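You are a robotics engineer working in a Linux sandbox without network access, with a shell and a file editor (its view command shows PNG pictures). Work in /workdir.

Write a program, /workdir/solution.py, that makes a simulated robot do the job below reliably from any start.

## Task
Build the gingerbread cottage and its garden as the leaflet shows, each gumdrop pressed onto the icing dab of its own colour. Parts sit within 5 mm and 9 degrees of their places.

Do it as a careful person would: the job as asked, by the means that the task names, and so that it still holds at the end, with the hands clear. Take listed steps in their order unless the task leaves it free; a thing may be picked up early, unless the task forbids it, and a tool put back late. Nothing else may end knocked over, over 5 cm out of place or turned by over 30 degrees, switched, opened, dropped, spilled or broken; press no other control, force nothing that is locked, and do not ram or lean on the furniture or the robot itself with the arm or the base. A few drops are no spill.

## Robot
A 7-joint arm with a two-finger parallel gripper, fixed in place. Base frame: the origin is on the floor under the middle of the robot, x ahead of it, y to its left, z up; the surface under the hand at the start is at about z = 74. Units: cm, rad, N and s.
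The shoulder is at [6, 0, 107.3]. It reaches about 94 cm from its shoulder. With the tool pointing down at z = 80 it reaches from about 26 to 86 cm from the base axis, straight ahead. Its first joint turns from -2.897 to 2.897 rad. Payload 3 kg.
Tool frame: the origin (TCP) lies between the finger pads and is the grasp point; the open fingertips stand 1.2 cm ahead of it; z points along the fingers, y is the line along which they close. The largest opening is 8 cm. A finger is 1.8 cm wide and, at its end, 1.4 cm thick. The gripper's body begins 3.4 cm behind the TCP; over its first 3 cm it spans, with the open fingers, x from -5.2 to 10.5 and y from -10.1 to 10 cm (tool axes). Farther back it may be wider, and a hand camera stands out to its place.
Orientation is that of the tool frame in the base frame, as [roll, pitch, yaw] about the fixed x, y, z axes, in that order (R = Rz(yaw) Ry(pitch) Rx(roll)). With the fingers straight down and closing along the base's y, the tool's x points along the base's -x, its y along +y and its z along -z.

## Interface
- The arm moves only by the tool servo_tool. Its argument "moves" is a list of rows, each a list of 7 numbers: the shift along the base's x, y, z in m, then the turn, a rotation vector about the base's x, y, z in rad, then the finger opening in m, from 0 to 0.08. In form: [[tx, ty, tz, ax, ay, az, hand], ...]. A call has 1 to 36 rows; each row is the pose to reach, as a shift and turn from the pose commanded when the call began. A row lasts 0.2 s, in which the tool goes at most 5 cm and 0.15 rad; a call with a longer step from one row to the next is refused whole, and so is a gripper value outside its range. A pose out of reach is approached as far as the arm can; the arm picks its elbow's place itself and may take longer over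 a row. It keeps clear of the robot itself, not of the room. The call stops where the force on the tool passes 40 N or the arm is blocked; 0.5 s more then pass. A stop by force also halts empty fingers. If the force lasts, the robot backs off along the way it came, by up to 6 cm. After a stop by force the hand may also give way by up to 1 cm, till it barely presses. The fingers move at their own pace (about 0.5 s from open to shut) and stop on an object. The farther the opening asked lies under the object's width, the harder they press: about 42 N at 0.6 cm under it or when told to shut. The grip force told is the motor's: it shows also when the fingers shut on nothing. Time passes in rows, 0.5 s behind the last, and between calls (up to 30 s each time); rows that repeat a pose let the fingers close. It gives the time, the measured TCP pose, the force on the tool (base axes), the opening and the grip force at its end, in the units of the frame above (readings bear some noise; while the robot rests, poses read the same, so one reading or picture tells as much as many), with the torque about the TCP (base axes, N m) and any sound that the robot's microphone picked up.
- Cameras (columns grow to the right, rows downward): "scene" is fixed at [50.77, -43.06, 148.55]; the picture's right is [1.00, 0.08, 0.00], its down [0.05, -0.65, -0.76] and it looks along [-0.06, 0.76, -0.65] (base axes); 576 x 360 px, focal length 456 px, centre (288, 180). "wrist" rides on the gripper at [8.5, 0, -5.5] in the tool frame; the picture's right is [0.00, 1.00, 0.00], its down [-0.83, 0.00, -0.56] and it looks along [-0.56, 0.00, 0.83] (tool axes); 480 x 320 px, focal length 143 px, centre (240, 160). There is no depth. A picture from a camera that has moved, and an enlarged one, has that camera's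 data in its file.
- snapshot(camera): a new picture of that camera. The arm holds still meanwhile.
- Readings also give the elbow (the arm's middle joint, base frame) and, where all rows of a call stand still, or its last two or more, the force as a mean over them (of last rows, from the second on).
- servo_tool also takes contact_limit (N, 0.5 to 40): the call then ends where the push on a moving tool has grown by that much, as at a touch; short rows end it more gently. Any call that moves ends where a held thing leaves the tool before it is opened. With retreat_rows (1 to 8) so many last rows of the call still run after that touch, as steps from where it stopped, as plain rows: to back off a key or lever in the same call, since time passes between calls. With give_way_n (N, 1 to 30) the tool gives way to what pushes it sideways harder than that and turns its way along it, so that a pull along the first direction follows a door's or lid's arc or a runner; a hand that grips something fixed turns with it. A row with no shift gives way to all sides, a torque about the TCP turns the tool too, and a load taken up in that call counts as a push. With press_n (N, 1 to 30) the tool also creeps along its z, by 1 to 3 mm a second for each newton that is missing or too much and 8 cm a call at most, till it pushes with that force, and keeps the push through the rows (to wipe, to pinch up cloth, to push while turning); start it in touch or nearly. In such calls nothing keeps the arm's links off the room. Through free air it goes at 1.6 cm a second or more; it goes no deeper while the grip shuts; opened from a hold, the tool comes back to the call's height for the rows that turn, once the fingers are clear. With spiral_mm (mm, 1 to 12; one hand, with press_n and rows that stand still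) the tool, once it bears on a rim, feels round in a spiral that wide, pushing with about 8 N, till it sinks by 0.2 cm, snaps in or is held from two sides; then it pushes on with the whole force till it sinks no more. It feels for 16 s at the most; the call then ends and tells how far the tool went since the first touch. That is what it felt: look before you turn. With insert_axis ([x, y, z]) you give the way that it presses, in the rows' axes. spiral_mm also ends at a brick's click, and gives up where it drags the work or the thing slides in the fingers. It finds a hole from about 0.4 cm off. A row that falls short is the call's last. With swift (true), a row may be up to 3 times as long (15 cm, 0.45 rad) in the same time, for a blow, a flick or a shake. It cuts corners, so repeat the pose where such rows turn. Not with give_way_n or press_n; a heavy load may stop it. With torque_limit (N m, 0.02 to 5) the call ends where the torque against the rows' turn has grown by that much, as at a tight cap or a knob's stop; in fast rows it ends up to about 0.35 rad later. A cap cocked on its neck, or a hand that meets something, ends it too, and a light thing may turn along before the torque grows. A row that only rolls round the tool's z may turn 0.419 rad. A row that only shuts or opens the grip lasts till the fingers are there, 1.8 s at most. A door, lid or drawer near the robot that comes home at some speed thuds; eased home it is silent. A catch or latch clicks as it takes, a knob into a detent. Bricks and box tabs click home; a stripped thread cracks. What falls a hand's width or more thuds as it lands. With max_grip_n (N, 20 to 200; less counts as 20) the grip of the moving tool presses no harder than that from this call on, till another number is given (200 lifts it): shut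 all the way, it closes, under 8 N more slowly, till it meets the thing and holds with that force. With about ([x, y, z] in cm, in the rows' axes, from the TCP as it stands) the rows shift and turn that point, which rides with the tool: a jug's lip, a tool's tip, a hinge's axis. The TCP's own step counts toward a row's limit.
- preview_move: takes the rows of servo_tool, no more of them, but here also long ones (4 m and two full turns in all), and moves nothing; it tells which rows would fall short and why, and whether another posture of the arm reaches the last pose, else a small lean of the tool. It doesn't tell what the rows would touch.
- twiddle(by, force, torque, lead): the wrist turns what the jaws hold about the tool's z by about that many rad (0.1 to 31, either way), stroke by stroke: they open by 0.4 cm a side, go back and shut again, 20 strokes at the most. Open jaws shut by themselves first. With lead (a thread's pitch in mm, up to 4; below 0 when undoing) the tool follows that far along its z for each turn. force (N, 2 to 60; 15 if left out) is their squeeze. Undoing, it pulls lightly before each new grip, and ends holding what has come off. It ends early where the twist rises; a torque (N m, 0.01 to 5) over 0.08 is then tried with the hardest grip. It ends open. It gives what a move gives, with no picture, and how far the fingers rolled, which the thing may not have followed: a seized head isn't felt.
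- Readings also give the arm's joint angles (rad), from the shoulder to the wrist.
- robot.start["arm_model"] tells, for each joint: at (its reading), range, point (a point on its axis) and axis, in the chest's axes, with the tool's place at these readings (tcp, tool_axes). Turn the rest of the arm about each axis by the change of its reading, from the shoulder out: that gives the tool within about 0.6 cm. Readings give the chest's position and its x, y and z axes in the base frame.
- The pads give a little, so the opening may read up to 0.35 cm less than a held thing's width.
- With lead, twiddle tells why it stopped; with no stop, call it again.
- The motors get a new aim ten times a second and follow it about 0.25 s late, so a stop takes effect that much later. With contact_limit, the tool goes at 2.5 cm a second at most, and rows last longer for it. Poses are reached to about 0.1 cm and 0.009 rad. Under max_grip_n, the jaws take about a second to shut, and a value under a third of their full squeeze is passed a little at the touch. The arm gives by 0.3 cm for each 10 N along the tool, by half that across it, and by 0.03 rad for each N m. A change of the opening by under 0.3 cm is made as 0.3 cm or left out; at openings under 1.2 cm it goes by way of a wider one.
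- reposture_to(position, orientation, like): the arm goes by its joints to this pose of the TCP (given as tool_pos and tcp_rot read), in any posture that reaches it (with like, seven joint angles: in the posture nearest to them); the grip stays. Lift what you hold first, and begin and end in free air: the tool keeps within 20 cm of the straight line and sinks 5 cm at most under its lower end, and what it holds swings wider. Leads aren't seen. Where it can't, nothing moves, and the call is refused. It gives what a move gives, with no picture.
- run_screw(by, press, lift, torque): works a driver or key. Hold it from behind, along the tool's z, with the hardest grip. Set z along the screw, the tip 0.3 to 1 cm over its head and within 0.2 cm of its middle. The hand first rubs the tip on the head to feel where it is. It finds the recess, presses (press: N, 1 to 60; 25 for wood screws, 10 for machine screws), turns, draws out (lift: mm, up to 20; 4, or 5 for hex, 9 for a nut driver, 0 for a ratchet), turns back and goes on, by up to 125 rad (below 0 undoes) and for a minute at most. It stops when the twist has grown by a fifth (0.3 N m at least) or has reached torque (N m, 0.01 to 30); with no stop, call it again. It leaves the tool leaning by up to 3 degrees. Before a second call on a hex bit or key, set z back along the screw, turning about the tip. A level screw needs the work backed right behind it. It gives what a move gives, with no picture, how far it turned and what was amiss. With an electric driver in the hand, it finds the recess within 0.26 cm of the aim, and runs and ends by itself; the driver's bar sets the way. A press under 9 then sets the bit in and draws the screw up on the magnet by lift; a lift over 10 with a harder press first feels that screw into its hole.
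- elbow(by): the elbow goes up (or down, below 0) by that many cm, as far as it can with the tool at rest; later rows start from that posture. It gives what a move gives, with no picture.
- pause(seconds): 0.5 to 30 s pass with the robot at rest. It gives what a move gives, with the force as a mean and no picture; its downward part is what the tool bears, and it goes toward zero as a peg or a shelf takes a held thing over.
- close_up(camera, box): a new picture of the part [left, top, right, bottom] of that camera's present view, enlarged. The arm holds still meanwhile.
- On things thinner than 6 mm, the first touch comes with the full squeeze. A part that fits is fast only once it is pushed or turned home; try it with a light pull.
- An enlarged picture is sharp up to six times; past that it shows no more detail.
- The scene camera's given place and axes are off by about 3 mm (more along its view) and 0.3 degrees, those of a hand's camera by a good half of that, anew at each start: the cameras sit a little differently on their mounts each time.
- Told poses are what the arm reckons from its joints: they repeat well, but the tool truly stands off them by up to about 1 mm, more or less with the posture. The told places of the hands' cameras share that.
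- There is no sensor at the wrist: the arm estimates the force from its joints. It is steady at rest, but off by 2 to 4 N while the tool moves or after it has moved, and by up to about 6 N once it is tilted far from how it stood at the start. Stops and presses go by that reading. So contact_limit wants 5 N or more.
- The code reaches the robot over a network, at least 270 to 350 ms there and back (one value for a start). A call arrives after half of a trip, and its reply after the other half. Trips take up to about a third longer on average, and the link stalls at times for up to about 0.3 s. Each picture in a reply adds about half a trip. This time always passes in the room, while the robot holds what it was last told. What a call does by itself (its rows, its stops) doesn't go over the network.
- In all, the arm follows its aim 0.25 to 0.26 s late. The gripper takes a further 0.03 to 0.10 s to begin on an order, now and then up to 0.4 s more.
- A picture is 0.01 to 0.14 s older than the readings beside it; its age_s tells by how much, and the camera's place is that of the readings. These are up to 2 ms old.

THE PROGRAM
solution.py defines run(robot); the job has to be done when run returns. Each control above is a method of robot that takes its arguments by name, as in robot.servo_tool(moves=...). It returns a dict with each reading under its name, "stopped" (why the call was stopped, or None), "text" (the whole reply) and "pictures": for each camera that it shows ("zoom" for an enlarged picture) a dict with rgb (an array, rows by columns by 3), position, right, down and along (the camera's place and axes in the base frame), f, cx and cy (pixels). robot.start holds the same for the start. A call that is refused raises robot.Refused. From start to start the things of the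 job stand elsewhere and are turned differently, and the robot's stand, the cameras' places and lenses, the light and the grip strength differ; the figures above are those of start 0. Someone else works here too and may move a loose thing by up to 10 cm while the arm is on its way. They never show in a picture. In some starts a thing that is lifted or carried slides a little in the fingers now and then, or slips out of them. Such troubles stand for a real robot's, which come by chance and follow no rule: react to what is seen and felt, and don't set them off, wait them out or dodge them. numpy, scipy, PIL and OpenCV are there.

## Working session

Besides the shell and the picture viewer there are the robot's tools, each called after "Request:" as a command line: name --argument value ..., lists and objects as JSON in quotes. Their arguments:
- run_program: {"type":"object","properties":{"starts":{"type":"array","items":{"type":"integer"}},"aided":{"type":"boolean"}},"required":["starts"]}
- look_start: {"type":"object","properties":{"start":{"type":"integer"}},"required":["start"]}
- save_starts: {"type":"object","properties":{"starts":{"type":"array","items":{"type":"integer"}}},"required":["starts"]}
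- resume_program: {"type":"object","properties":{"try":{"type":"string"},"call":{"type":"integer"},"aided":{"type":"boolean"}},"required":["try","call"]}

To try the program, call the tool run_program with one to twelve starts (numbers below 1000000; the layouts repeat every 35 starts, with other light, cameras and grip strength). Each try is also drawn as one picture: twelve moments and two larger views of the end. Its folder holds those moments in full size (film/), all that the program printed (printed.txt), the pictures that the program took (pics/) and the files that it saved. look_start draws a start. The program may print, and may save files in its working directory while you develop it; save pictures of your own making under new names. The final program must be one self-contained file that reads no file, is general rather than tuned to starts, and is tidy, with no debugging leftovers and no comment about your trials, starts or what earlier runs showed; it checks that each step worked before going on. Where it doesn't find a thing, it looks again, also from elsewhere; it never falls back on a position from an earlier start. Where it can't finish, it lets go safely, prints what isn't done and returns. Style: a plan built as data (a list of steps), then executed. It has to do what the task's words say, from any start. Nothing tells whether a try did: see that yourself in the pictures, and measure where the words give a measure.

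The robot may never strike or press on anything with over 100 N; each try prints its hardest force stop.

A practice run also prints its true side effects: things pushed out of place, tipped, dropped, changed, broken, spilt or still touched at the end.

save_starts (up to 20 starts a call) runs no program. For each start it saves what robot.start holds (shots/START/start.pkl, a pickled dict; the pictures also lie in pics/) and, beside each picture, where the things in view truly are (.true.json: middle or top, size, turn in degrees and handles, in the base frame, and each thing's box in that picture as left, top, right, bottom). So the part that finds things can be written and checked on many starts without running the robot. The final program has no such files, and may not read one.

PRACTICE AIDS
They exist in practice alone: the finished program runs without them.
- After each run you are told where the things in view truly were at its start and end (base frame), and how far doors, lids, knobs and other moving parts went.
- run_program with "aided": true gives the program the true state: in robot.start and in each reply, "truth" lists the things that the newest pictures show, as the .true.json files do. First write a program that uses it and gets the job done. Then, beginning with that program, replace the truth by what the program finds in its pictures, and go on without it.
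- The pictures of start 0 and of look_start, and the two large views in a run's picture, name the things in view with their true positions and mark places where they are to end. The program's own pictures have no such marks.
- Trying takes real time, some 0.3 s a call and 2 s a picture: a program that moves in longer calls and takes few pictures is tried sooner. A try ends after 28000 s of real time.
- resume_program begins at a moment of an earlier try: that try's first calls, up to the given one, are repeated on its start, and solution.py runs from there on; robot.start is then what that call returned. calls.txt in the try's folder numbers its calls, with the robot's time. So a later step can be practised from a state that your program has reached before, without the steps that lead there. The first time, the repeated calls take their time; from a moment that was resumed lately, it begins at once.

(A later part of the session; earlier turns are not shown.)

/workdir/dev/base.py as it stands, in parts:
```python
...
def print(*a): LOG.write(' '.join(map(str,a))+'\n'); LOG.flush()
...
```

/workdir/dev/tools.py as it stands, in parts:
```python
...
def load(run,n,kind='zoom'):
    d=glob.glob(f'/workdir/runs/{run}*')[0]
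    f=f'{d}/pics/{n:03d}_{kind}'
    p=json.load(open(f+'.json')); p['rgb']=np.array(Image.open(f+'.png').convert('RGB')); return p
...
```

```bash
cd /workdir; ls; ls dev runs; cat dev/base.py; cat solution.py | tail -70
```

```text
dev
pics
runs
shots
solution.py
start0
stats.py
dev:
an.py
an2.py
base.py
mont.py
r1.py
r2.py
res.sh
tools.py

runs:
003_start3
004_start3
005_start20
006_start20
007_start20
008_start20
009_start20
010_start20
011_start20
011_start26
011_start27
012_start20
013_start1
013_start20
013_start55
014_start20
014_start55
015_start20
import numpy as np, time, pickle
from scipy.spatial.transform import Rotation as Rot
LOG=open('log.txt','w')
def print(*a): LOG.write(' '.join(map(str,a))+'\n'); LOG.flush()
def Rz(a): return Rot.from_rotvec([0,0,a]).as_matrix()
def Ry(a): return Rot.from_rotvec([0,a,0]).as_matrix()
def Rx(a): return Rot.from_rotvec([a,0,0]).as_matrix()
DOWN=np.diag([-1.,1,-1])
def orient(psi,tilt=0): return Rz(psi)@Ry(-tilt)@DOWN
class A:
    def __init__(s,robot):
        s.r=robot; s.last=robot.start; s.gap=8.; s.log=[]
    def pose(s):
        return np.array(s.last['tool_pos']),Rot.from_euler('xyz',s.last['tcp_rot']).as_matrix()
    def move(s,p,R,gap=None,v=4.,w=.13,**kw):
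        p0,R0=s.pose()
        if gap is not None: s.gap=gap
        d=np.array(p)-p0; rv=Rot.from_matrix(R@R0.T).as_rotvec()
        n=int(max(1,np.ceil(np.linalg.norm(d)/v),np.ceil(np.linalg.norm(rv)/w)))
        rows=[[*(d*k/n/100),*(rv*k/n),s.gap/100] for k in range(1,n+1)]
        t=time.time()
        s.last=s.r.servo_tool(moves=rows,**kw)
        p1,R1=s.pose()
        print('move',n,'err',np.round(p1-p,2),np.round(Rot.from_matrix(R1@R.T).as_rotvec(),4),s.last['stopped'],s.last['contact_force'],s.last['finger_gap'],s.last['finger_force'],'t',s.last['clock'],round(time.time()-t,2))
        ex=[l for l in s.last['text'].split('\n') if not l.startswith(('clock','tool_pos','tcp_rot','contact_f','ft_t','finger_','joint','elbow','chest','mean f'))]
        if ex: print('   EXTRA',ex)
        return s.last
    def cam(s):
        p,R=s.pose()
        return p+R@[8.5,0,-5.5],R@np.array([[0,1,0],[-.827,0,-.5622],[-.5622,0,.827]]).T
    def zoom(s,P,rad):
        c,R=s.cam(); q=R.T@(np.array(P)-c); u=240+143.4*q[0]/q[2]; v=160+143.4*q[1]/q[2]; h=143.4*rad/q[2]
        t=time.time()
        r=s.r.close_up(camera='wrist',box=[max(0,u-1.5*h),max(0,v-h),min(480,u+1.5*h),min(320,v+h)])
        print(r['text'],round(time.time()-t,2))
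        return r
    def view(s,P,psi,tilt,dist):
        R=orient(psi,tilt); al=R@np.array([-.5622,0,.827]); dn=R@np.array([-.827,0,-.5622])
        d=al-0.25*dn; d/=np.linalg.norm(d)
        s.move(np.array(P)-dist*d-R@[8.5,0,-5.5],R)
def truth(r,name): return [t for t in r['truth'] if name in t['name']]
import numpy as np, time, pickle
from scipy.spatial.transform import Rotation as Rot
LOG=open('log.txt','w')
def print(*a): LOG.write(' '.join(map(str,a))+'\n'); LOG.flush()
def Rz(a): return Rot.from_rotvec([0,0,a]).as_matrix()
def Ry(a): return Rot.from_rotvec([0,a,0]).as_matrix()
def Rx(a): return Rot.from_rotvec([a,0,0]).as_matrix()
DOWN=np.diag([-1.,1,-1])
def orient(psi,tilt=0): return Rz(psi)@Ry(-tilt)@DOWN
class A:
    def __init__(s,robot):
        s.r=robot; s.last=robot.start; s.gap=8.; s.log=[]
    def pose(s):
        return np.array(s.last['tool_pos']),Rot.from_euler('xyz',s.last['tcp_rot']).as_matrix()
    def move(s,p,R,gap=None,v=4.,w=.13,**kw):
        p0,R0=s.pose()
        if gap is not None: s.gap=gap
        d=np.array(p)-p0; rv=Rot.from_matrix(R@R0.T).as_rotvec()
        n=int(max(1,np.ceil(np.linalg.norm(d)/v),np.ceil(np.linalg.norm(rv)/w)))
        rows=[[*(d*k/n/100),*(rv*k/n),s.gap/100] for k in range(1,n+1)]
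        t=time.time()
        s.last=s.r.servo_tool(moves=rows,**kw)
        p1,R1=s.pose()
        print('move',n,'err',np.round(p1-p,2),np.round(Rot.from_matrix(R1@R.T).as_rotvec(),4),s.last['stopped'],s.last['contact_force'],s.last['finger_gap'],s.last['finger_force'],'t',s.last['clock'],round(time.time()-t,2))
        ex=[l for l in s.last['text'].split('\n') if not l.startswith(('clock','tool_pos','tcp_rot','contact_f','ft_t','finger_','joint','elbow','chest','mean f'))]
        if ex: print('   EXTRA',ex)
        return s.last
    def cam(s):
        p,R=s.pose()
        return p+R@[8.5,0,-5.5],R@np.array([[0,1,0],[-.827,0,-.5622],[-.5622,0,.827]]).T
    def zoom(s,P,rad):
        c,R=s.cam(); q=R.T@(np.array(P)-c); u=240+143.4*q[0]/q[2]; v=160+143.4*q[1]/q[2]; h=143.4*rad/q[2]
        t=time.time()
        r=s.r.close_up(camera='wrist',box=[max(0,u-1.5*h),max(0,v-h),min(480,u+1.5*h),min(320,v+h)])
        print(r['text'],round(time.time()-t,2))
        return r
    def view(s,P,psi,tilt,dist):
        R=orient(psi,tilt); al=R@np.array([-.5622,0,.827]); dn=R@np.array([-.827,0,-.5622])
        d=al-0.25*dn; d/=np.linalg.norm(d)
        s.move(np.array(P)-dist*d-R@[8.5,0,-5.5],R)
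def truth(r,name): return [t for t in r['truth'] if name in t['name']]
def run(robot):
    a=A(robot)
    T=robot.start['truth']
    rng=np.random.default_rng(int(robot.start['pictures']['scene']['rgb'].sum()))
    def get(n,i=0): return sorted([t for t in T if n in t['name']],key=lambda t:abs(t['centre'][1]))[i]
    def G(rows,**kw):
        t0=a.last['clock']; a.gap=rows[-1][1]
        r=a.last=robot.servo_tool(moves=[[dx/100,0,0,0,0,0,g/100] for dx,g in rows],**kw)
        return (r['finger_gap'],r['finger_force'],round(r['clock']-t0,1))
    def at(t,z,yaw,gap):
        R=orient(np.radians(yaw)); g=np.array(t['centre']); g[2]=z
        p=a.pose()[0]; a.move([p[0],p[1],92],a.pose()[1])
        a.move([g[0],g[1],92],R,gap=gap); a.move(g+[0,0,2.5],R); a.move(g,R,contact_limit=8)
        return g,R
    for t,z in ((get('doorway'),84.3),(get('side wall',0),81.9),(get('fence',0),79.1)):
        at(t,z,t['yaw'],1.2); print(G([(0,0)]),G([(0,1.3)]))
    t=get('forked'); g,R=at(t,82.4,t['yaw'],1.2); print(G([(0,0)]),G([(0,1.6)]))
    D=[]
    for k in range(230):
        asked=rng.choice([.47,.44,.41]); mode=rng.choice(['pure','shift','multi']); st=rng.choice([.85,1.2,2.])
        off=rng.uniform(-.1,.1)
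        a.move(g+R@[0,off,0],R,gap=st+rng.uniform(0,.1))
        g0=a.last['finger_gap']
        rows={'pure':[(0,asked)],'shift':[(.15,asked)],'multi':[(.03*i,asked) for i in range(1,4)]}[mode]
        r=G(rows)
        D.append((asked,mode,st,off,g0,*r))
        pickle.dump(D,open('D.pkl','wb'))
```

```bash
cd /workdir; cat dev/tools.py dev/mont.py dev/an2.py dev/res.sh; ls shots/0 shots/0/pics; cat shots/0/pics/*scene*.true.json | head -c 3000
```

```text
import json,glob,numpy as np,cv2
from PIL import Image
def load(run,n,kind='zoom'):
    d=glob.glob(f'/workdir/runs/{run}*')[0]
    f=f'{d}/pics/{n:03d}_{kind}'
    p=json.load(open(f+'.json')); p['rgb']=np.array(Image.open(f+'.png').convert('RGB')); return p
def proj(p,P):
    q=(np.asarray(P,float)-p['position'])@np.array([p['right'],p['down'],p['along']]).T
    return np.stack([p['cx']+p['f']*q[...,0]/q[...,2],p['cy']+p['f']*q[...,1]/q[...,2]],-1)
def rectify(p,O,ex,ey,xr,yr,s,grid=True):
    xs=np.arange(xr[0],xr[1],1/s); ys=np.arange(yr[1],yr[0],-1/s)
    P=np.array(O)+xs[None,:,None]*np.array(ex)+ys[:,None,None]*np.array(ey)
    uv=(proj(p,P)-.5).astype(np.float32)
    im=cv2.remap(p['rgb'],uv[...,0],uv[...,1],cv2.INTER_CUBIC)
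    if grid:
        g=im.copy()
        for x in range(int(np.ceil(xr[0])),int(xr[1])+1):
            u=int(round((x-xr[0])*s)); cv2.line(g,(u,0),(u,im.shape[0]),(0,255,255),1)
        for y in range(int(np.ceil(yr[0])),int(yr[1])+1):
            v=int(round((yr[1]-y)*s)); cv2.line(g,(0,v),(im.shape[1],v),(0,255,255),1)
        im=cv2.addWeighted(im,.7,g,.3,0)
        for x in range(int(np.ceil(xr[0])),int(xr[1])+1):
            cv2.putText(im,str(x),(int((x-xr[0])*s)+2,12),0,.4,(255,0,255),1)
        for y in range(int(np.ceil(yr[0])),int(yr[1])+1):
            cv2.putText(im,str(y),(2,int((yr[1]-y)*s)-2),0,.4,(255,0,255),1)
    return im
def save(im,name='m'): Image.fromarray(im).save(f'/workdir/pics/{name}.png')
import sys,glob
from PIL import Image, ImageDraw
def mont(fs,out,cols=3,scale=1,cell=None):
    ims=[Image.open(f).convert('RGB') for f in fs]
    w=int(max(i.width for i in ims)*scale); h=int(max(i.height for i in ims)*scale)
    W=Image.new('RGB',(w*cols,h*((len(ims)+cols-1)//cols)))
    for k,(f,i) in enumerate(zip(fs,ims)):
        i=i.resize((int(i.width*scale),int(i.height*scale)),Image.LANCZOS)
        ImageDraw.Draw(i).text((3,3),f.split('/')[-1][:-4],fill=(255,255,0))
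        W.paste(i,((k%cols)*w,(k//cols)*h))
    W.save(out)
if __name__=='__main__':
    run=sys.argv[1]; cols=int(sys.argv[2]); sc=float(sys.argv[3])
    d=glob.glob(f'/workdir/runs/{run}*')[0]
    fs=[]
    for n in sys.argv[4:]:
        fs+=sorted(glob.glob(f'{d}/pics/{int(n):03d}_*.png')) if n.isdigit() else sorted(glob.glob(f'{d}/{n}'))
    mont(fs,'/workdir/pics/m.png',cols,sc)
import pickle,sys,glob,collections,numpy as np
for f in sorted(glob.glob('runs/%s*/D.pkl'%sys.argv[1])):
    D=pickle.load(open(f,'rb')); print(f,len(D))
    C=collections.defaultdict(list)
    for d in D: C[(d[1],d[0],d[2])].append(d)
    for k in sorted(C):
        print(k[0],k[1],k[2],' '.join('%.0f/%d'%(d[6],d[7]*10) for d in C[k]))
for r in runs/$1*; do grep RES $r/log.txt | grep -v BLOCK| sed -E 's/>[^>! ]*>[^>! ]* \|//g; s/0\.([0-9])/.\1/g; s/RES//' ; echo; done
shots/0:
pics
start.pkl

shots/0/pics:
000_scene.json
000_scene.png
000_scene.true.json
000_wrist.json
000_wrist.png
000_wrist.true.json
{"time_s": 0.0, "things": [{"name": "iced cake board", "centre": [46.5, 36.5, 75.1], "size": [29.0, 24.0, 2.2], "yaw": -43.0, "tilt": 0, "foot_top_z": [74.0, 76.2], "box": [219, 153, 375, 264]}, {"name": "gingerbread side wall", "centre": [35.7, 60.8, 78.2], "size": [12.8, 0.6, 6.9], "yaw": 54.0, "tilt": 0, "foot_top_z": [74.8, 81.7], "box": [245, 109, 279, 150]}, {"name": "doorway gable", "centre": [29.6, 65.3, 79.7], "size": [15.6, 0.6, 9.8], "yaw": 54.0, "tilt": 0, "foot_top_z": [74.8, 84.6], "box": [222, 99, 262, 136]}, {"name": "gingerbread roof panel", "centre": [21.5, 50.0, 75.0], "size": [8.3, 12.8, 2.0], "yaw": -109.0, "tilt": 0, "foot_top_z": [74.0, 76.0], "box": [176, 147, 233, 178]}, {"name": "gingerbread fence", "centre": [71.6, 34.4, 76.9], "size": [6.0, 0.6, 4.2], "yaw": 36.0,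 "tilt": 0, "foot_top_z": [74.8, 79.0], "box": [393, 195, 416, 216]}, {"name": "gingerbread side wall", "centre": [38.8, 58.6, 78.2], "size": [12.8, 0.6, 6.9], "yaw": 54.0, "tilt": 0, "foot_top_z": [74.8, 81.7], "box": [255, 114, 289, 156]}, {"name": "window gable", "centre": [32.7, 63.0, 79.7], "size": [15.6, 0.6, 9.8], "yaw": 54.0, "tilt": 0, "foot_top_z": [74.8, 84.6], "box": [232, 104, 271, 141]}, {"name": "gingerbread roof panel", "centre": [17.3, 73.9, 75.0], "size": [8.3, 12.8, 2.0], "yaw": -48.0, "tilt": 0, "foot_top_z": [74.0, 76.0], "box": [183, 101, 233, 127]}, {"name": "gingerbread fence", "centre": [73.8, 31.5, 76.9], "size": [6.0, 0.6, 4.2], "yaw": 36.0, "tilt": 0, "foot_top_z": [74.8, 79.0], "box": [404, 205, 427, 225]}, {"name": "forked tree half", "centre": [80.2, 22.8, 78.8], "size": [6.4, 0.6, 8.0], "yaw": 36.0, "tilt": 0, "foot_top_z": [74.8, 82.8], "box": [441, 225, 465, 255]}, {"name": "pointed tree half", "centre": [78.0, 25.7, 79.1], "size": [6.4, 0.6, 8.6], "yaw": 36.0, "tilt": 0, "foot_top_z": [74.8, 83.4], "box": [427, 214, 450, 245]}, {"name": "red gingerbread door", "centre": [75.9, 28.6, 77.3], "size": [2.4, 0.6, 5.1], "yaw": 36.0, "tilt": 0, "foot_top_z": [74.8, 79.9], "box": [421, 215, 434, 233]}, {"name": "wafer roll", "centre": [54.0, 9.5, 74.7], "size": [1.4, 12.0, 1.4], "yaw": -9.0, "tilt": 0, "foot_top_z": [74.0, 75.4], "box": [316, 272, 334, 328]}, {"name": "red gumdrop", "centre": [66.5, 38.7, 75.0], "size": [2.1, 2.1, 2.0], "yaw": -114.0, "tilt": 0, "foot_top_z": [74.0, 75.9], "box": [374, 194, 384, 204]}, {"name": "yellow gumdrop", "centre": [38.3, 21.2, 75.0], "size": [2.1, 2.1, 2.0], "yaw": -45.0, "tilt": 0, "foot_top_z": [74.0, 75.9], "box": [248, 241, 258, 253]}, {"name": "green gumdrop", "centre": [61.2, 20.7, 75.5], "size":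 [2.1, 2.1, 2.0], "yaw": 50.0, "tilt": 0, "foot_top_z": [74.5, 76.4], "box": [355, 248, 365, 260]}]}
```

View /workdir/start0/pics/000_scene.png

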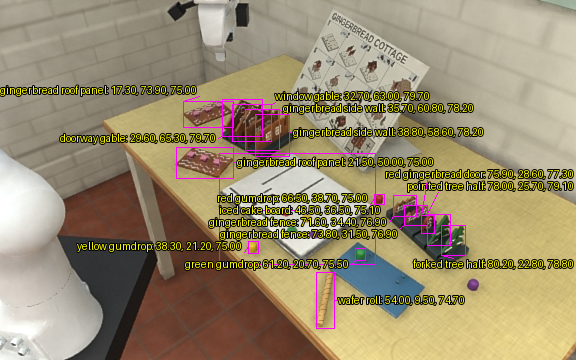

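```bash
cd /workdir; ls runs/003_start3/pics | head -40; ls pics; python3 dev/an2.py 015 | head -60; head -c 2500 runs/015_start20/log.txt
```

```text
000_scene.json
000_scene.png
000_wrist.json
000_wrist.png
001_zoom.json
001_zoom.png
002_zoom.json
002_zoom.png
003_zoom.json
003_zoom.png
004_zoom.json
004_zoom.png
005_zoom.json
005_zoom.png
006_zoom.json
006_zoom.png
007_zoom.json
007_zoom.png
008_zoom.json
008_zoom.png
009_zoom.json
009_zoom.png
m.png
m0.png
m1.png
m2.png
runs/015_start20/D.pkl 230
multi 0.41 0.85 9/16 0/17 0/17 0/19 0/17 0/20
multi 0.41 1.2 12/22 0/17 0/14 0/15 0/15 0/16 0/17 0/16 0/17 0/17
multi 0.41 2.0 12/20 8/17 0/17 0/17 0/16 0/17 0/17
multi 0.44 0.85 8/16 6/19 0/17 0/16 0/16 0/17 0/19 0/19
multi 0.44 1.2 8/15 7/17 0/17 0/15 0/18 0/17 0/14 0/17
multi 0.44 2.0 8/17 6/19 35/19 0/14 0/16 0/18 0/17 0/17 0/17
multi 0.47 0.85 4/22 37/15 6/20 0/17 0/17 0/18 0/15 0/18 0/18 0/17 0/18 0/17
multi 0.47 1.2 5/20 0/16 0/16 0/17 0/16 0/17 0/16
multi 0.47 2.0 8/16 8/17 0/17 0/18 0/17 0/16 0/16
pure 0.41 0.85 0/15 0/13 0/12 0/13 0/15 0/17 0/13 0/16 0/17 0/15
pure 0.41 1.2 0/11 0/14 0/13 0/11 0/13 0/12
pure 0.41 2.0 9/18 7/21 0/13 0/13 0/13 0/11 0/13 0/13 0/13 0/13 0/13 0/13
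pure 0.44 0.85 7/16 9/22 8/18 0/13 0/14 0/13 0/13 0/16 0/15 0/16 0/15 0/10
pure 0.44 1.2 8/11 9/11 8/13 8/13 0/11 0/13 0/11 0/11 0/11 0/13 0/14 0/11 0/13
pure 0.44 2.0 8/13 9/13 0/13 0/13 0/12 0/13 0/13 0/13 0/13
pure 0.47 0.85 5/22 8/13 0/13 0/13 0/12 0/16 0/16 0/13
pure 0.47 1.2 8/11 0/13 0/13 0/13 0/12
pure 0.47 2.0 8/11 8/13 0/13 0/13 0/13
shift 0.41 0.85 13/17 9/16 12/17 11/16 9/16 8/15 0/11 0/16 0/16 0/17 0/18 0/16 0/16 0/11 0/16
shift 0.41 1.2 12/15 12/15 0/17 0/17 0/11 0/15 0/16 0/16
shift 0.41 2.0 12/16 12/15 7/11 0/16 0/11 0/16 0/16 0/17 0/16
shift 0.44 0.85 8/11 9/11 0/16 0/16 0/16 0/16
shift 0.44 1.2 8/16 0/16 0/16 0/16 0/17
shift 0.44 2.0 0/16
shift 0.47 0.85 5/16 0/15 0/16 0/16 5/16 0/16 0/15 0/15 0/16 0/16 0/16 0/15 0/17 0/17 0/11
shift 0.47 1.2 0/11 0/11 0/11 0/17 0/11 0/15 0/16 0/16 0/17 0/16
shift 0.47 2.0 8/16 5/17 0/11 0/11 0/17 0/16 0/11
move 4 err [-0.04  0.03  0.  ] [-0.     -0.     -0.0022] None [-0.4, 0.3, 0.6] 7.99 0.0 t 1.5 1.12
move 7 err [ 0.04 -0.02 -0.04] [-0.005  -0.0007  0.0037] None [0.5, -0.3, -0.6] 1.15 0.1 t 3.8 1.67
move 2 err [0.03 0.07 0.09] [ 0.0054 -0.0016 -0.0043] None [0.8, 0.4, 0.2] 1.15 0.1 t 5.1 0.99
move 1 err [-0.08 -0.05 -0.02] [-0.0045 -0.0029  0.0057] None [0.7, 0.6, 0.9] 1.15 0.0 t 7.0 1.71
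(0.65, 37.9, 1.2) (1.33, 0.0, 1.4)
move 2 err [-0.05  0.02 -0.02] [ 0.0014 -0.0025 -0.    ] None [0.3, 0.1, -1.2] 1.33 0.1 t 10.9 1.11
move 3 err [ 0.   -0.04  0.07] [ 0.0015 -0.0004 -0.0013] None [0.5, 0.6, 0.0] 1.33 0.0 t 12.4 4.42
move 2 err [ 0.03  0.01 -0.1 ] [ 0.0015 -0.0004 -0.0033] None [-0.1, -0.4, -0.2] 1.33 0.1 t 13.9 0.94
move 1 err [0.01 0.07 0.04] [ 0.001  -0.0024 -0.0033] None [0.1, 0.7, 1.3] 1.33 0.0 t 15.7 1.24
(0.0, 26.5, 1.3) (1.3, 0.0, 1.3)
move 3 err [-0.01 -0.04  0.04] [-0.0006 -0.0019  0.    ] None [1.4, -0.3, 1.0] 1.3 0.0 t 19.8 1.17
move 11 err [0.03 0.01 0.  ] [0.0016 0.0002 0.0074] None [-0.1, 0.1, 0.1] 1.3 0.1 t 22.9 2.57
move 3 err [-0.03 -0.01  0.03] [-0.0079  0.0021 -0.0066] None [-0.9, 0.2, 0.5] 1.3 0.2 t 24.3 1.31
move 1 err [ 0.01  0.03 -0.02] [0.0012 0.0032 0.0034] None [1.8, 0.2, 0.1] 1.3 0.1 t 26.2 1.47
(0.79, 37.8, 1.3) (1.3, 0.1, 1.6)
move 4 err [-0.12 -0.05 -0.02] [0. 0. 0.] None [1.1, -0.2, -0.1] 1.3 0.0 t 30.9 2.69
move 4 err [ 0.09 -0.07  0.04] [ 0.0038 -0.0015  0.0034] None [0.5, -0.8, 0.2] 1.3 0.0 t 32.6 1.29
move 2 err [0.03 0.09 0.09] [ 0.002   0.0053 -0.0046] None [-0.6, -0.4, 0.5] 1.3 0.0 t 33.8 0.92
move 1 err [-0.02 -0.01 -0.15] [-0.0058  0.0013 -0.0006] None [0.7, -0.6, 0.8] 1.3 0.1 t 35.7 1.47
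(0.56, 37.8, 1.3) (1.57, 0.1, 1.4)
move 1 err [ 0.   -0.05  0.01] [-0.0056 -0.0007 -0.0006] None [0.5, -0.2, 1.0] 0.92 0.0 t 39.5 1.53
move 1 err [ 0.04 -0.    0.01] [0.0013 0.0022 0.0004] None [1.6, 0.3, 1.2] 2.09 0.0 t 42.3 2.09
move 1 err [ 0.02 -0.06  0.02] [-0.0065 -0.0008  0.0004] None [0.7, -0.7, -1.0] 2.09 0.0 t 45.5 2.1
move 1 err [ 0.02  0.02 -0.01] [ 0.0013  0.0022 -0.0006] None [2.1, -0.1, -0.3] 0.77 0.1 t 48.7 2.95
move 1 err [ 0.02 -0.01 -0.01] [ 0.0013  0.0022 -0.0006] None [0.2, -0.2, -0.1] 2.0 0.1 t 51.8 2.37
move 1 err [-0.05 -0.05  0.  ] [ 0.0016  0.0002 -0.0006] None [1.6, 0.2, 0.3] 1.19 0.0 t 55.1 2.37
move 1 err [-0.02  0.04 -0.01] [-0.0006  0.0019 -0.0006] None [-0.2, -0.3, 0.6] 0.97 0.0 t 58.2 2.6
move 1 err [-0.01 -0.02  0.  ] [-0.0007 -0.0071  0.0004] None [0.3, 0.3, -0.7] 1.19 0.0 t 62.0 2.73
move 1 err 
```

```bash
cd /workdir; cat dev/r1.py | head -50; python3 - <<'E'
import pickle,numpy as np
D=pickle.load(open('runs/015_start20/D.pkl','rb'))
F=[d for d in D if d[6]<1.5]
for m in ('pure','shift'):
  print(m)
  for d in sorted([d for d in F if d[1]==m],key=lambda d:d[4]-d[0]):
    print('%.2f>%.2f:%+.2f/%.1f'%(d[4],d[0],d[5]-d[0],d[7]),end='  ')
  print()
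print('contact')
for d in sorted([d for d in D if d[6]>=1.5 and d[1]!='multi'],key=lambda d:(d[1],d[0],d[4])): print(d[1],d[0],'off%.2f'%d[3],d[4:])
E
```

```text
def run(robot):
    a=A(robot)
    S=robot.start['pictures']['scene']
    T=robot.start['truth']
    def sz(P,rad):
        q=np.array([S['right'],S['down'],S['along']])@(np.array(P)-S['position']); u=S['cx']+S['f']*q[0]/q[2]; v=S['cy']+S['f']*q[1]/q[2]; h=S['f']*rad/q[2]
        return robot.close_up(camera='scene',box=[max(0,u-1.6*h),max(0,v-h),min(576,u+1.6*h),min(360,v+h)])
    log=[]
    for name,dz in (('doorway',.6),('side wall',.2),('forked',.4),('pointed',1.0),('door',.3),('fence',.2)):
        t=[t for t in T if name in t['name'] and (name!='door' or 'red' in t['name'])]
        t=min(t,key=lambda t:abs(t['centre'][1]))
        R=orient(np.radians(t['yaw'])); g=np.array(t['centre']); g[2]=t['foot_top_z'][1]-dz
        a.move([g[0],g[1],98],R,gap=2.2)
        a.zoom(t['centre'],7)
        a.move(g+[0,0,3],R); a.move(g+[0,0,3],R)
        a.move(g,R,contact_limit=8)
        a.move(g,R,gap=0,max_grip_n=20); a.move(g,R)
        pg=a.pose()
        a.move(g+[0,0,4],R,v=1)
        robot.snapshot(camera='wrist')
        a.move([g[0],g[1],100],R)
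        P=np.array([58,-5,108.]); y=np.array(S['position'])-P; y/=np.linalg.norm(y)
        z=np.array([.3,-1,0.]); z-=y*(z@y); z/=np.linalg.norm(z)
        if g[1]>0: a.move([55,15,108],orient(0))
        else: a.move([55,-5,108],orient(0))
        Rs=np.stack([np.cross(y,z),y,z],1)
        a.move(P,Rs)
        sz(P+z*t['size'][2]/2.4,max(4.5,t["size"][2]*.6,t["size"][0]*.62))
        log.append((name,t,pg,a.pose()))
        if name=="door": sz(P-z*3,12); a.move(P,Rs@Rz(1.57),gap=0); sz(P-z*3,14); a.move(P,Rs)
        a.move([55,0,108],orient(0))
        a.move([g[0],g[1],98],R)
        a.move(pg[0]+[0,0,3],R); a.move(pg[0]+[0,0,3],R)
        a.move(pg[0],R,contact_limit=8)
        a.move(a.pose()[0],R,gap=2.2)
        a.move([g[0],g[1],98],R)
    pickle.dump(log,open('log.pkl','wb'))
pure
0.79>0.47:+0.00/1.6  0.77>0.41:-0.05/1.3  0.85>0.47:+0.02/1.6  0.79>0.41:+0.00/1.7  0.79>0.41:-0.09/1.6  0.83>0.44:+0.03/1.6  0.81>0.41:+0.00/1.3  0.86>0.44:+0.03/1.3  0.83>0.41:+0.06/1.3  0.86>0.44:+0.08/1.5  0.86>0.44:-0.08/1.5  0.88>0.44:-0.06/1.3  0.88>0.44:-0.01/1.6  0.85>0.41:+0.09/1.5  0.86>0.41:+0.09/1.5  0.94>0.47:-0.02/1.3  0.94>0.47:-0.04/1.3  0.94>0.47:+0.09/1.3  0.92>0.44:-0.01/1.4  0.90>0.41:-0.07/1.2  0.94>0.44:+0.08/1.3  0.94>0.41:+0.06/1.5  1.01>0.47:-0.07/1.2  0.95>0.41:-0.05/1.7  0.99>0.44:-0.06/1.0  1.15>0.44:+0.08/1.3  1.19>0.47:+0.09/1.3  1.17>0.44:+0.08/1.4  1.19>0.44:-0.04/1.1  1.22>0.47:+0.00/1.2  1.17>0.41:-0.07/1.3  1.21>0.44:-0.03/1.3  1.24>0.47:+0.02/1.3  1.24>0.47:+0.02/1.3  1.19>0.41:-0.05/1.2  1.24>0.44:+0.05/1.1  1.24>0.41:+0.08/1.1  1.28>0.44:+0.10/1.1  1.28>0.44:-0.08/1.3  1.30>0.44:-0.06/1.1  1.31>0.44:-0.01/1.1  1.28>0.41:-0.07/1.3  1.30>0.41:-0.03/1.1  1.31>0.41:+0.00/1.4  1.96>0.41:-0.07/1.3  1.96>0.41:-0.09/1.3  2.02>0.47:-0.04/1.3  2.03>0.47:-0.02/1.3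  2.02>0.44:-0.01/1.3  2.02>0.44:-0.01/1.3  2.03>0.44:+0.05/1.3  2.05>0.44:+0.08/1.2  2.03>0.41:+0.06/1.1  2.03>0.41:+0.06/1.3  2.03>0.41:+0.06/1.3  2.03>0.41:+0.06/1.3  2.07>0.44:+0.08/1.3  2.05>0.41:-0.09/1.3  2.05>0.41:+0.09/1.3  2.05>0.41:+0.09/1.3  2.12>0.47:-0.02/1.3  2.07>0.41:-0.07/1.3  2.11>0.44:-0.03/1.3  2.11>0.44:-0.03/1.3  
shift
0.77>0.47:+0.09/1.6  0.77>0.47:+0.07/1.6  0.83>0.47:+0.00/1.5  0.85>0.47:+0.03/1.6  0.83>0.44:-0.01/1.6  0.88>0.47:+0.09/1.5  0.88>0.47:+0.09/1.5  0.90>0.47:-0.07/1.7  0.88>0.44:-0.04/1.6  0.85>0.41:-0.09/1.6  0.92>0.47:-0.07/1.6  0.92>0.47:-0.06/1.5  0.92>0.47:+0.02/1.6  0.88>0.41:-0.03/1.7  0.88>0.41:+0.02/1.6  0.95>0.47:+0.03/1.6  0.92>0.44:-0.03/1.6  0.90>0.41:-0.03/1.6  0.92>0.41:+0.08/1.6  0.95>0.44:+0.05/1.6  0.92>0.41:+0.02/1.8  0.92>0.41:-0.01/1.6  1.01>0.47:-0.07/1.1  0.97>0.41:-0.07/1.1  1.03>0.47:-0.04/1.7  1.01>0.41:+0.00/1.1  1.15>0.41:-0.09/1.6  1.22>0.47:-0.02/1.1  1.22>0.47:-0.04/1.5  1.22>0.47:+0.00/1.6  1.24>0.47:+0.03/1.1  1.24>0.47:+0.02/1.7  1.22>0.44:+0.03/1.6  1.26>0.47:+0.05/1.7  1.26>0.47:+0.03/1.6  1.22>0.41:+0.02/1.5  1.30>0.47:+0.11/1.1  1.30>0.47:-0.07/1.6  1.28>0.44:-0.10/1.6  1.31>0.47:-0.04/1.1  1.28>0.44:+0.10/1.6  1.28>0.44:-0.10/1.7  1.30>0.41:-0.03/1.7  1.30>0.41:-0.01/1.1  1.33>0.41:+0.04/1.7  1.33>0.41:+0.04/1.6  1.96>0.47:+0.03/1.1  2.02>0.47:-0.04/1.1  2.03>0.47:+0.00/1.6  2.05>0.47:+0.03/1.1  2.00>0.41:-0.01/1.1  2.02>0.41:+0.02/1.6  2.02>0.41:+0.02/1.7  2.03>0.41:+0.06/1.6  2.11>0.47:-0.06/1.7  2.09>0.41:-0.03/1.6  2.09>0.41:-0.07/1.6  2.12>0.44:-0.01/1.6  
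contact
pure 0.41 off-0.07 (2.05, 0.54, 6.7, 2.1)
pure 0.41 off0.09 (2.09, 0.58, 8.9, 1.8)
pure 0.44 off-0.02 (0.59, 0.59, 7.0, 1.6)
pure 0.44 off0.10 (0.77, 0.59, 8.7, 2.2)
pure 0.44 off0.06 (0.94, 0.56, 8.5, 1.8)
pure 0.44 off-0.06 (1.19, 0.59, 7.8, 1.1)
pure 0.44 off0.08 (1.19, 0.59, 8.6, 1.1)
pure 0.44 off0.02 (1.19, 0.59, 7.9, 1.3)
pure 0.44 off-0.08 (1.3, 0.59, 8.1, 1.3)
pure 0.44 off0.10 (2.09, 0.59, 7.9, 1.3)
pure 0.44 off-0.06 (2.09, 0.59, 9.3, 1.3)
pure 0.47 off0.01 (0.95, 0.58, 7.6, 1.3)
pure 0.47 off-0.06 (0.97, 0.59, 5.1, 2.2)
pure 0.47 off-0.05 (1.3, 0.59, 8.0, 1.1)
pure 0.47 off-0.08 (2.09, 0.59, 7.7, 1.1)
pure 0.47 off-0.03 (2.09, 0.59, 8.2, 1.3)
shift 0.41 off0.05 (0.59, 0.58, 11.2, 1.6)
shift 0.41 off-0.09 (0.77, 0.59, 8.9, 1.6)
shift 0.41 off-0.07 (0.92, 0.58, 12.6, 1.7)
shift 0.41 off0.01 (0.92, 0.58, 9.2, 1.6)
shift 0.41 off-0.08 (0.95, 0.58, 8.5, 1.5)
shift 0.41 off0.07 (0.97, 0.58, 12.2, 1.7)
shift 0.41 off0.10 (1.19, 0.58, 11.8, 1.5)
shift 0.41 off-0.03 (1.28, 0.58, 11.6, 1.5)
shift 0.41 off0.06 (2.0, 0.58, 11.9, 1.5)
shift 0.41 off-0.01 (2.07, 0.54, 7.0, 1.1)
shift 0.41 off-0.06 (2.09, 0.58, 12.2, 1.6)
shift 0.44 off0.00 (0.58, 0.58, 8.7, 1.1)
shift 0.44 off-0.05 (0.59, 0.59, 7.5, 1.1)
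shift 0.44 off-0.06 (1.3, 0.59, 7.7, 1.6)
shift 0.47 off0.05 (0.88, 0.56, 4.8, 1.6)
shift 0.47 off-0.07 (0.95, 0.22, 4.8, 1.6)
shift 0.47 off0.02 (2.09, 0.59, 8.4, 1.6)
shift 0.47 off0.06 (2.09, 0.59, 5.4, 1.7)
```

```bash
cd /workdir; ls runs/015_start20 runs/015_start20/pics | head -20; sed -n 20,30p runs/015_start20/calls.txt | cut -c1-250; python3 - <<'E'
import pickle,numpy as np
from PIL import Image
D=pickle.load(open('runs/015_start20/D.pkl','rb'))
im=np.array(Image.open('runs/015_start20/pics/000_scene.png').convert('RGB'))
rng=np.random.default_rng(int(im.sum()))
out=[]
for k in range(230):
    asked=rng.choice([.47,.44,.41]); mode=rng.choice(['pure','shift','multi']); st=rng.choice([.85,1.2,2.])
    off=rng.uniform(-.1,.1); ao=st+rng.uniform(0,.1)
    out.append((ao,abs(off-D[k][3])<1e-9))
print(sum(o[1] for o in out))
for k in range(100,140):
    d=D[k]; print('open asked %.3f got %.2f (%+.2f) | %s asked %.2f got %.2f (%+.2f) %.1f'%(out[k][0],d[4],d[4]-out[k][0],d[1],d[0],d[5],d[5]-d[0],d[7]))
E
```

```text
runs/015_start20:
D.pkl
calls.txt
film
film.png
log.txt
pics
printed.txt
solution.py

runs/015_start20/pics:
000_scene.json
000_scene.png
000_wrist.json
000_wrist.png
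20 32.6 s servo_tool
21 33.8 s servo_tool
22 35.7 s servo_tool
23 37.0 s servo_tool
24 38.4 s servo_tool
25 39.5 s servo_tool
26 41.2 s servo_tool
27 42.3 s servo_tool
28 43.9 s servo_tool
29 45.5 s servo_tool
30 47.1 s servo_tool
230
open asked 2.077 got 2.09 (+0.01) | shift asked 0.41 got 0.38 (-0.03) 1.6
open asked 2.047 got 2.09 (+0.04) | shift asked 0.41 got 0.34 (-0.07) 1.6
open asked 0.905 got 0.90 (-0.01) | multi asked 0.41 got 0.40 (-0.01) 1.7
open asked 0.879 got 0.79 (-0.09) | pure asked 0.41 got 0.41 (+0.00) 1.7
open asked 1.258 got 1.21 (-0.05) | pure asked 0.44 got 0.41 (-0.03) 1.3
open asked 2.064 got 2.11 (+0.05) | multi asked 0.47 got 0.43 (-0.04) 1.8
open asked 2.081 got 2.12 (+0.04) | pure asked 0.47 got 0.45 (-0.02) 1.3
open asked 1.242 got 1.24 (-0.00) | multi asked 0.41 got 0.50 (+0.09) 1.5
open asked 1.282 got 1.31 (+0.03) | multi asked 0.41 got 0.41 (+0.00) 1.6
open asked 1.204 got 1.22 (+0.02) | shift asked 0.41 got 0.43 (+0.02) 1.5
open asked 2.025 got 2.03 (+0.00) | pure asked 0.41 got 0.47 (+0.06) 1.1
open asked 0.945 got 0.92 (-0.03) | pure asked 0.44 got 0.43 (-0.01) 1.4
open asked 1.236 got 1.24 (+0.00) | pure asked 0.47 got 0.49 (+0.02) 1.3
open asked 0.866 got 0.95 (+0.08) | shift asked 0.47 got 0.22 (-0.25) 1.6
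open asked 2.013 got 2.00 (-0.01) | multi asked 0.44 got 0.40 (-0.04) 1.6
open asked 1.258 got 1.30 (+0.04) | multi asked 0.47 got 0.40 (-0.07) 1.7
open asked 0.852 got 0.79 (-0.06) | multi asked 0.47 got 0.56 (+0.09) 1.5
open asked 0.853 got 0.90 (+0.05) | shift asked 0.41 got 0.38 (-0.03) 1.6
open asked 0.899 got 0.94 (+0.04) | pure asked 0.47 got 0.43 (-0.04) 1.3
open asked 1.225 got 1.22 (-0.01) | shift asked 0.47 got 0.45 (-0.02) 1.1
open asked 2.034 got 2.05 (+0.02) | multi asked 0.44 got 0.50 (+0.06) 1.8
open asked 0.887 got 0.83 (-0.06) | shift asked 0.44 got 0.43 (-0.01) 1.6
open asked 0.941 got 0.86 (-0.08) | pure asked 0.44 got 0.47 (+0.03) 1.3
open asked 0.944 got 0.92 (-0.02) | shift asked 0.47 got 0.40 (-0.07) 1.6
open asked 1.285 got 1.30 (+0.01) | pure asked 0.41 got 0.38 (-0.03) 1.1
open asked 0.891 got 0.94 (+0.05) | multi asked 0.41 got 0.34 (-0.07) 1.7
open asked 0.870 got 0.88 (+0.01) | pure asked 0.44 got 0.38 (-0.06) 1.3
open asked 2.071 got 2.07 (-0.00) | pure asked 0.41 got 0.34 (-0.07) 1.3
open asked 0.875 got 0.88 (+0.00) | shift asked 0.47 got 0.56 (+0.09) 1.5
open asked 0.935 got 0.92 (-0.02) | shift asked 0.47 got 0.41 (-0.06) 1.5
open asked 2.008 got 2.02 (+0.01) | shift asked 0.41 got 0.43 (+0.02) 1.7
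open asked 2.034 got 2.03 (-0.00) | pure asked 0.41 got 0.47 (+0.06) 1.3
open asked 0.891 got 0.94 (+0.05) | multi asked 0.47 got 0.52 (+0.05) 1.8
open asked 0.860 got 0.86 (-0.00) | multi asked 0.41 got 0.31 (-0.10) 1.9
open asked 1.238 got 1.21 (-0.03) | multi asked 0.44 got 0.41 (-0.03) 1.7
open asked 0.928 got 0.85 (-0.08) | multi asked 0.44 got 0.36 (-0.08) 1.6
open asked 1.247 got 1.26 (+0.01) | multi asked 0.41 got 0.32 (-0.09) 1.7
open asked 0.922 got 0.83 (-0.09) | pure asked 0.41 got 0.47 (+0.06) 1.3
open asked 0.935 got 0.92 (-0.02) | shift asked 0.41 got 0.49 (+0.08) 1.6
open asked 0.897 got 0.97 (+0.07) | multi asked 0.44 got 0.52 (+0.08) 1.6
```

```bash
cd /workdir; tail -48 runs/014_start20/solution.py; bash dev/res.sh 014; bash dev/res.sh 011 | cut -c1-400; python3 -c "
import json
for t in json.load(open('shots/20/pics/000_scene.true.json'))['things']: print(t['name'],t['centre'],t['yaw'])"
```

```text
        t=time.time()
        s.last=s.r.servo_tool(moves=rows,**kw)
        p1,R1=s.pose()
        print('move',n,'err',np.round(p1-p,2),np.round(Rot.from_matrix(R1@R.T).as_rotvec(),4),s.last['stopped'],s.last['contact_force'],s.last['finger_gap'],s.last['finger_force'],'t',s.last['clock'],round(time.time()-t,2))
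        ex=[l for l in s.last['text'].split('\n') if not l.startswith(('clock','tool_pos','tcp_rot','contact_f','ft_t','finger_','joint','elbow','chest','mean f'))]
        if ex: print('   EXTRA',ex)
        return s.last
    def cam(s):
        p,R=s.pose()
        return p+R@[8.5,0,-5.5],R@np.array([[0,1,0],[-.827,0,-.5622],[-.5622,0,.827]]).T
    def zoom(s,P,rad):
        c,R=s.cam(); q=R.T@(np.array(P)-c); u=240+143.4*q[0]/q[2]; v=160+143.4*q[1]/q[2]; h=143.4*rad/q[2]
        t=time.time()
        r=s.r.close_up(camera='wrist',box=[max(0,u-1.5*h),max(0,v-h),min(480,u+1.5*h),min(320,v+h)])
        print(r['text'],round(time.time()-t,2))
        return r
    def view(s,P,psi,tilt,dist):
        R=orient(psi,tilt); al=R@np.array([-.5622,0,.827]); dn=R@np.array([-.827,0,-.5622])
        d=al-0.25*dn; d/=np.linalg.norm(d)
        s.move(np.array(P)-dist*d-R@[8.5,0,-5.5],R)
def truth(r,name): return [t for t in r['truth'] if name in t['name']]
def run(robot):
    a=A(robot)
    T=robot.start['truth']
    rng=np.random.default_rng(1)
    def G(gs,dz=0,**kw):
        t0=a.last['clock']; a.gap=gs[-1]
        r=a.last=robot.servo_tool(moves=[[0,0,dz/100,0,0,0,g/100] for g in gs],**kw)
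        return '%.2f/%.0f/%.1f%s'%(r['finger_gap'],r['finger_force'],r['clock']-t0,'!' if 'heard' in r['text'] else '')
    res=[]
    ts=[t for t in T if any(n in t['name'] for n in ('gable','wall','tree','fence'))]
    ts.sort(key=lambda t:-t['centre'][1])
    for k,t in enumerate(ts):
        dz=.6 if 'gable' in t['name'] else 1 if 'pointed' in t['name'] else 0
        R=orient(np.radians(t['yaw'])); g=np.array(t['centre']); g[2]=t['foot_top_z'][1]-dz
        a.move([g[0],g[1],92],R,gap=1.15)
        a.move(g+[0,0,2],R)
        a.move(g,R,contact_limit=6)
        s=t['name'][-10:]+' '
        if a.last['stopped']: s+='BLOCKED'
        else:
          for c in range(6):
            s+=G([.45],0 if (k+c)%2 else .01); s+='>'+G([.45],.5)+'>'+G([.45],-.45)+' | '
            if '!' in s: break
            a.move(g+R@[0,rng.uniform(-.1,.1),0],R,gap=rng.uniform(1.0,1.3))
        print('RES',s)
        a.move(a.pose()[0],R,gap=1.15)
        a.move([g[0],g[1],92],R)
 rway gable .59/9/1.3 .59/7/1.3 .59/8/1.2 .67/35/1.2! 
 read fence .85/23/1.6! 
  tree half .52/35/1.1! 
  tree half .59/9/2.0! 

 rway gable .67/26/1.5! 
  side wall .38/0/1.7! 
  side wall .58/6/1.3 .58/6/1.3 .58/5/1.2 .58/6/1.2 .58/6/1.2 .58/5/1.3 
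 read fence .59/6/1.3 .59/6/1.1 .59/5/1.2 .59/5/1.2 .59/5/1.3 .59/6/1.2 
  tree half .60/6/1.3 .60/5/1.2 .60/5/1.3 .60/6/1.2 .60/5/1.0 .60/5/1.1 
  tree half .59/5/1.6 .59/5/1.3 .59/6/1.3 .59/6/1.2 .59/6/1.2 .59/5/1.2 




iced cake board [51.3, 7.1, 75.1] 6.0
gingerbread side wall [61.2, 31.5, 78.2] -16.0
doorway gable [63.2, 38.8, 79.7] -16.0
gingerbread roof panel [43.2, 33.9, 75.0] 60.0
gingerbread fence [61.3, -15.8, 76.9] 7.0
gingerbread side wall [60.2, 27.9, 78.2] -16.0
window gable [62.2, 35.2, 79.7] -16.0
gingerbread roof panel [44.4, 53.5, 75.0] -65.0
gingerbread fence [61.7, -19.4, 76.9] 7.0
forked tree half [62.9, -30.1, 78.8] 7.0
pointed tree half [62.5, -26.6, 79.1] 7.0
red gingerbread door [62.1, -23.0, 77.3] 7.0
wafer roll [39.0, -15.4, 74.7] 160.0
red gumdrop [52.7, -14.1, 75.2] -43.0
yellow gumdrop [41.8, -32.2, 75.0] 91.0
green gumdrop [53.5, -21.5, 75.5] 174.0
```

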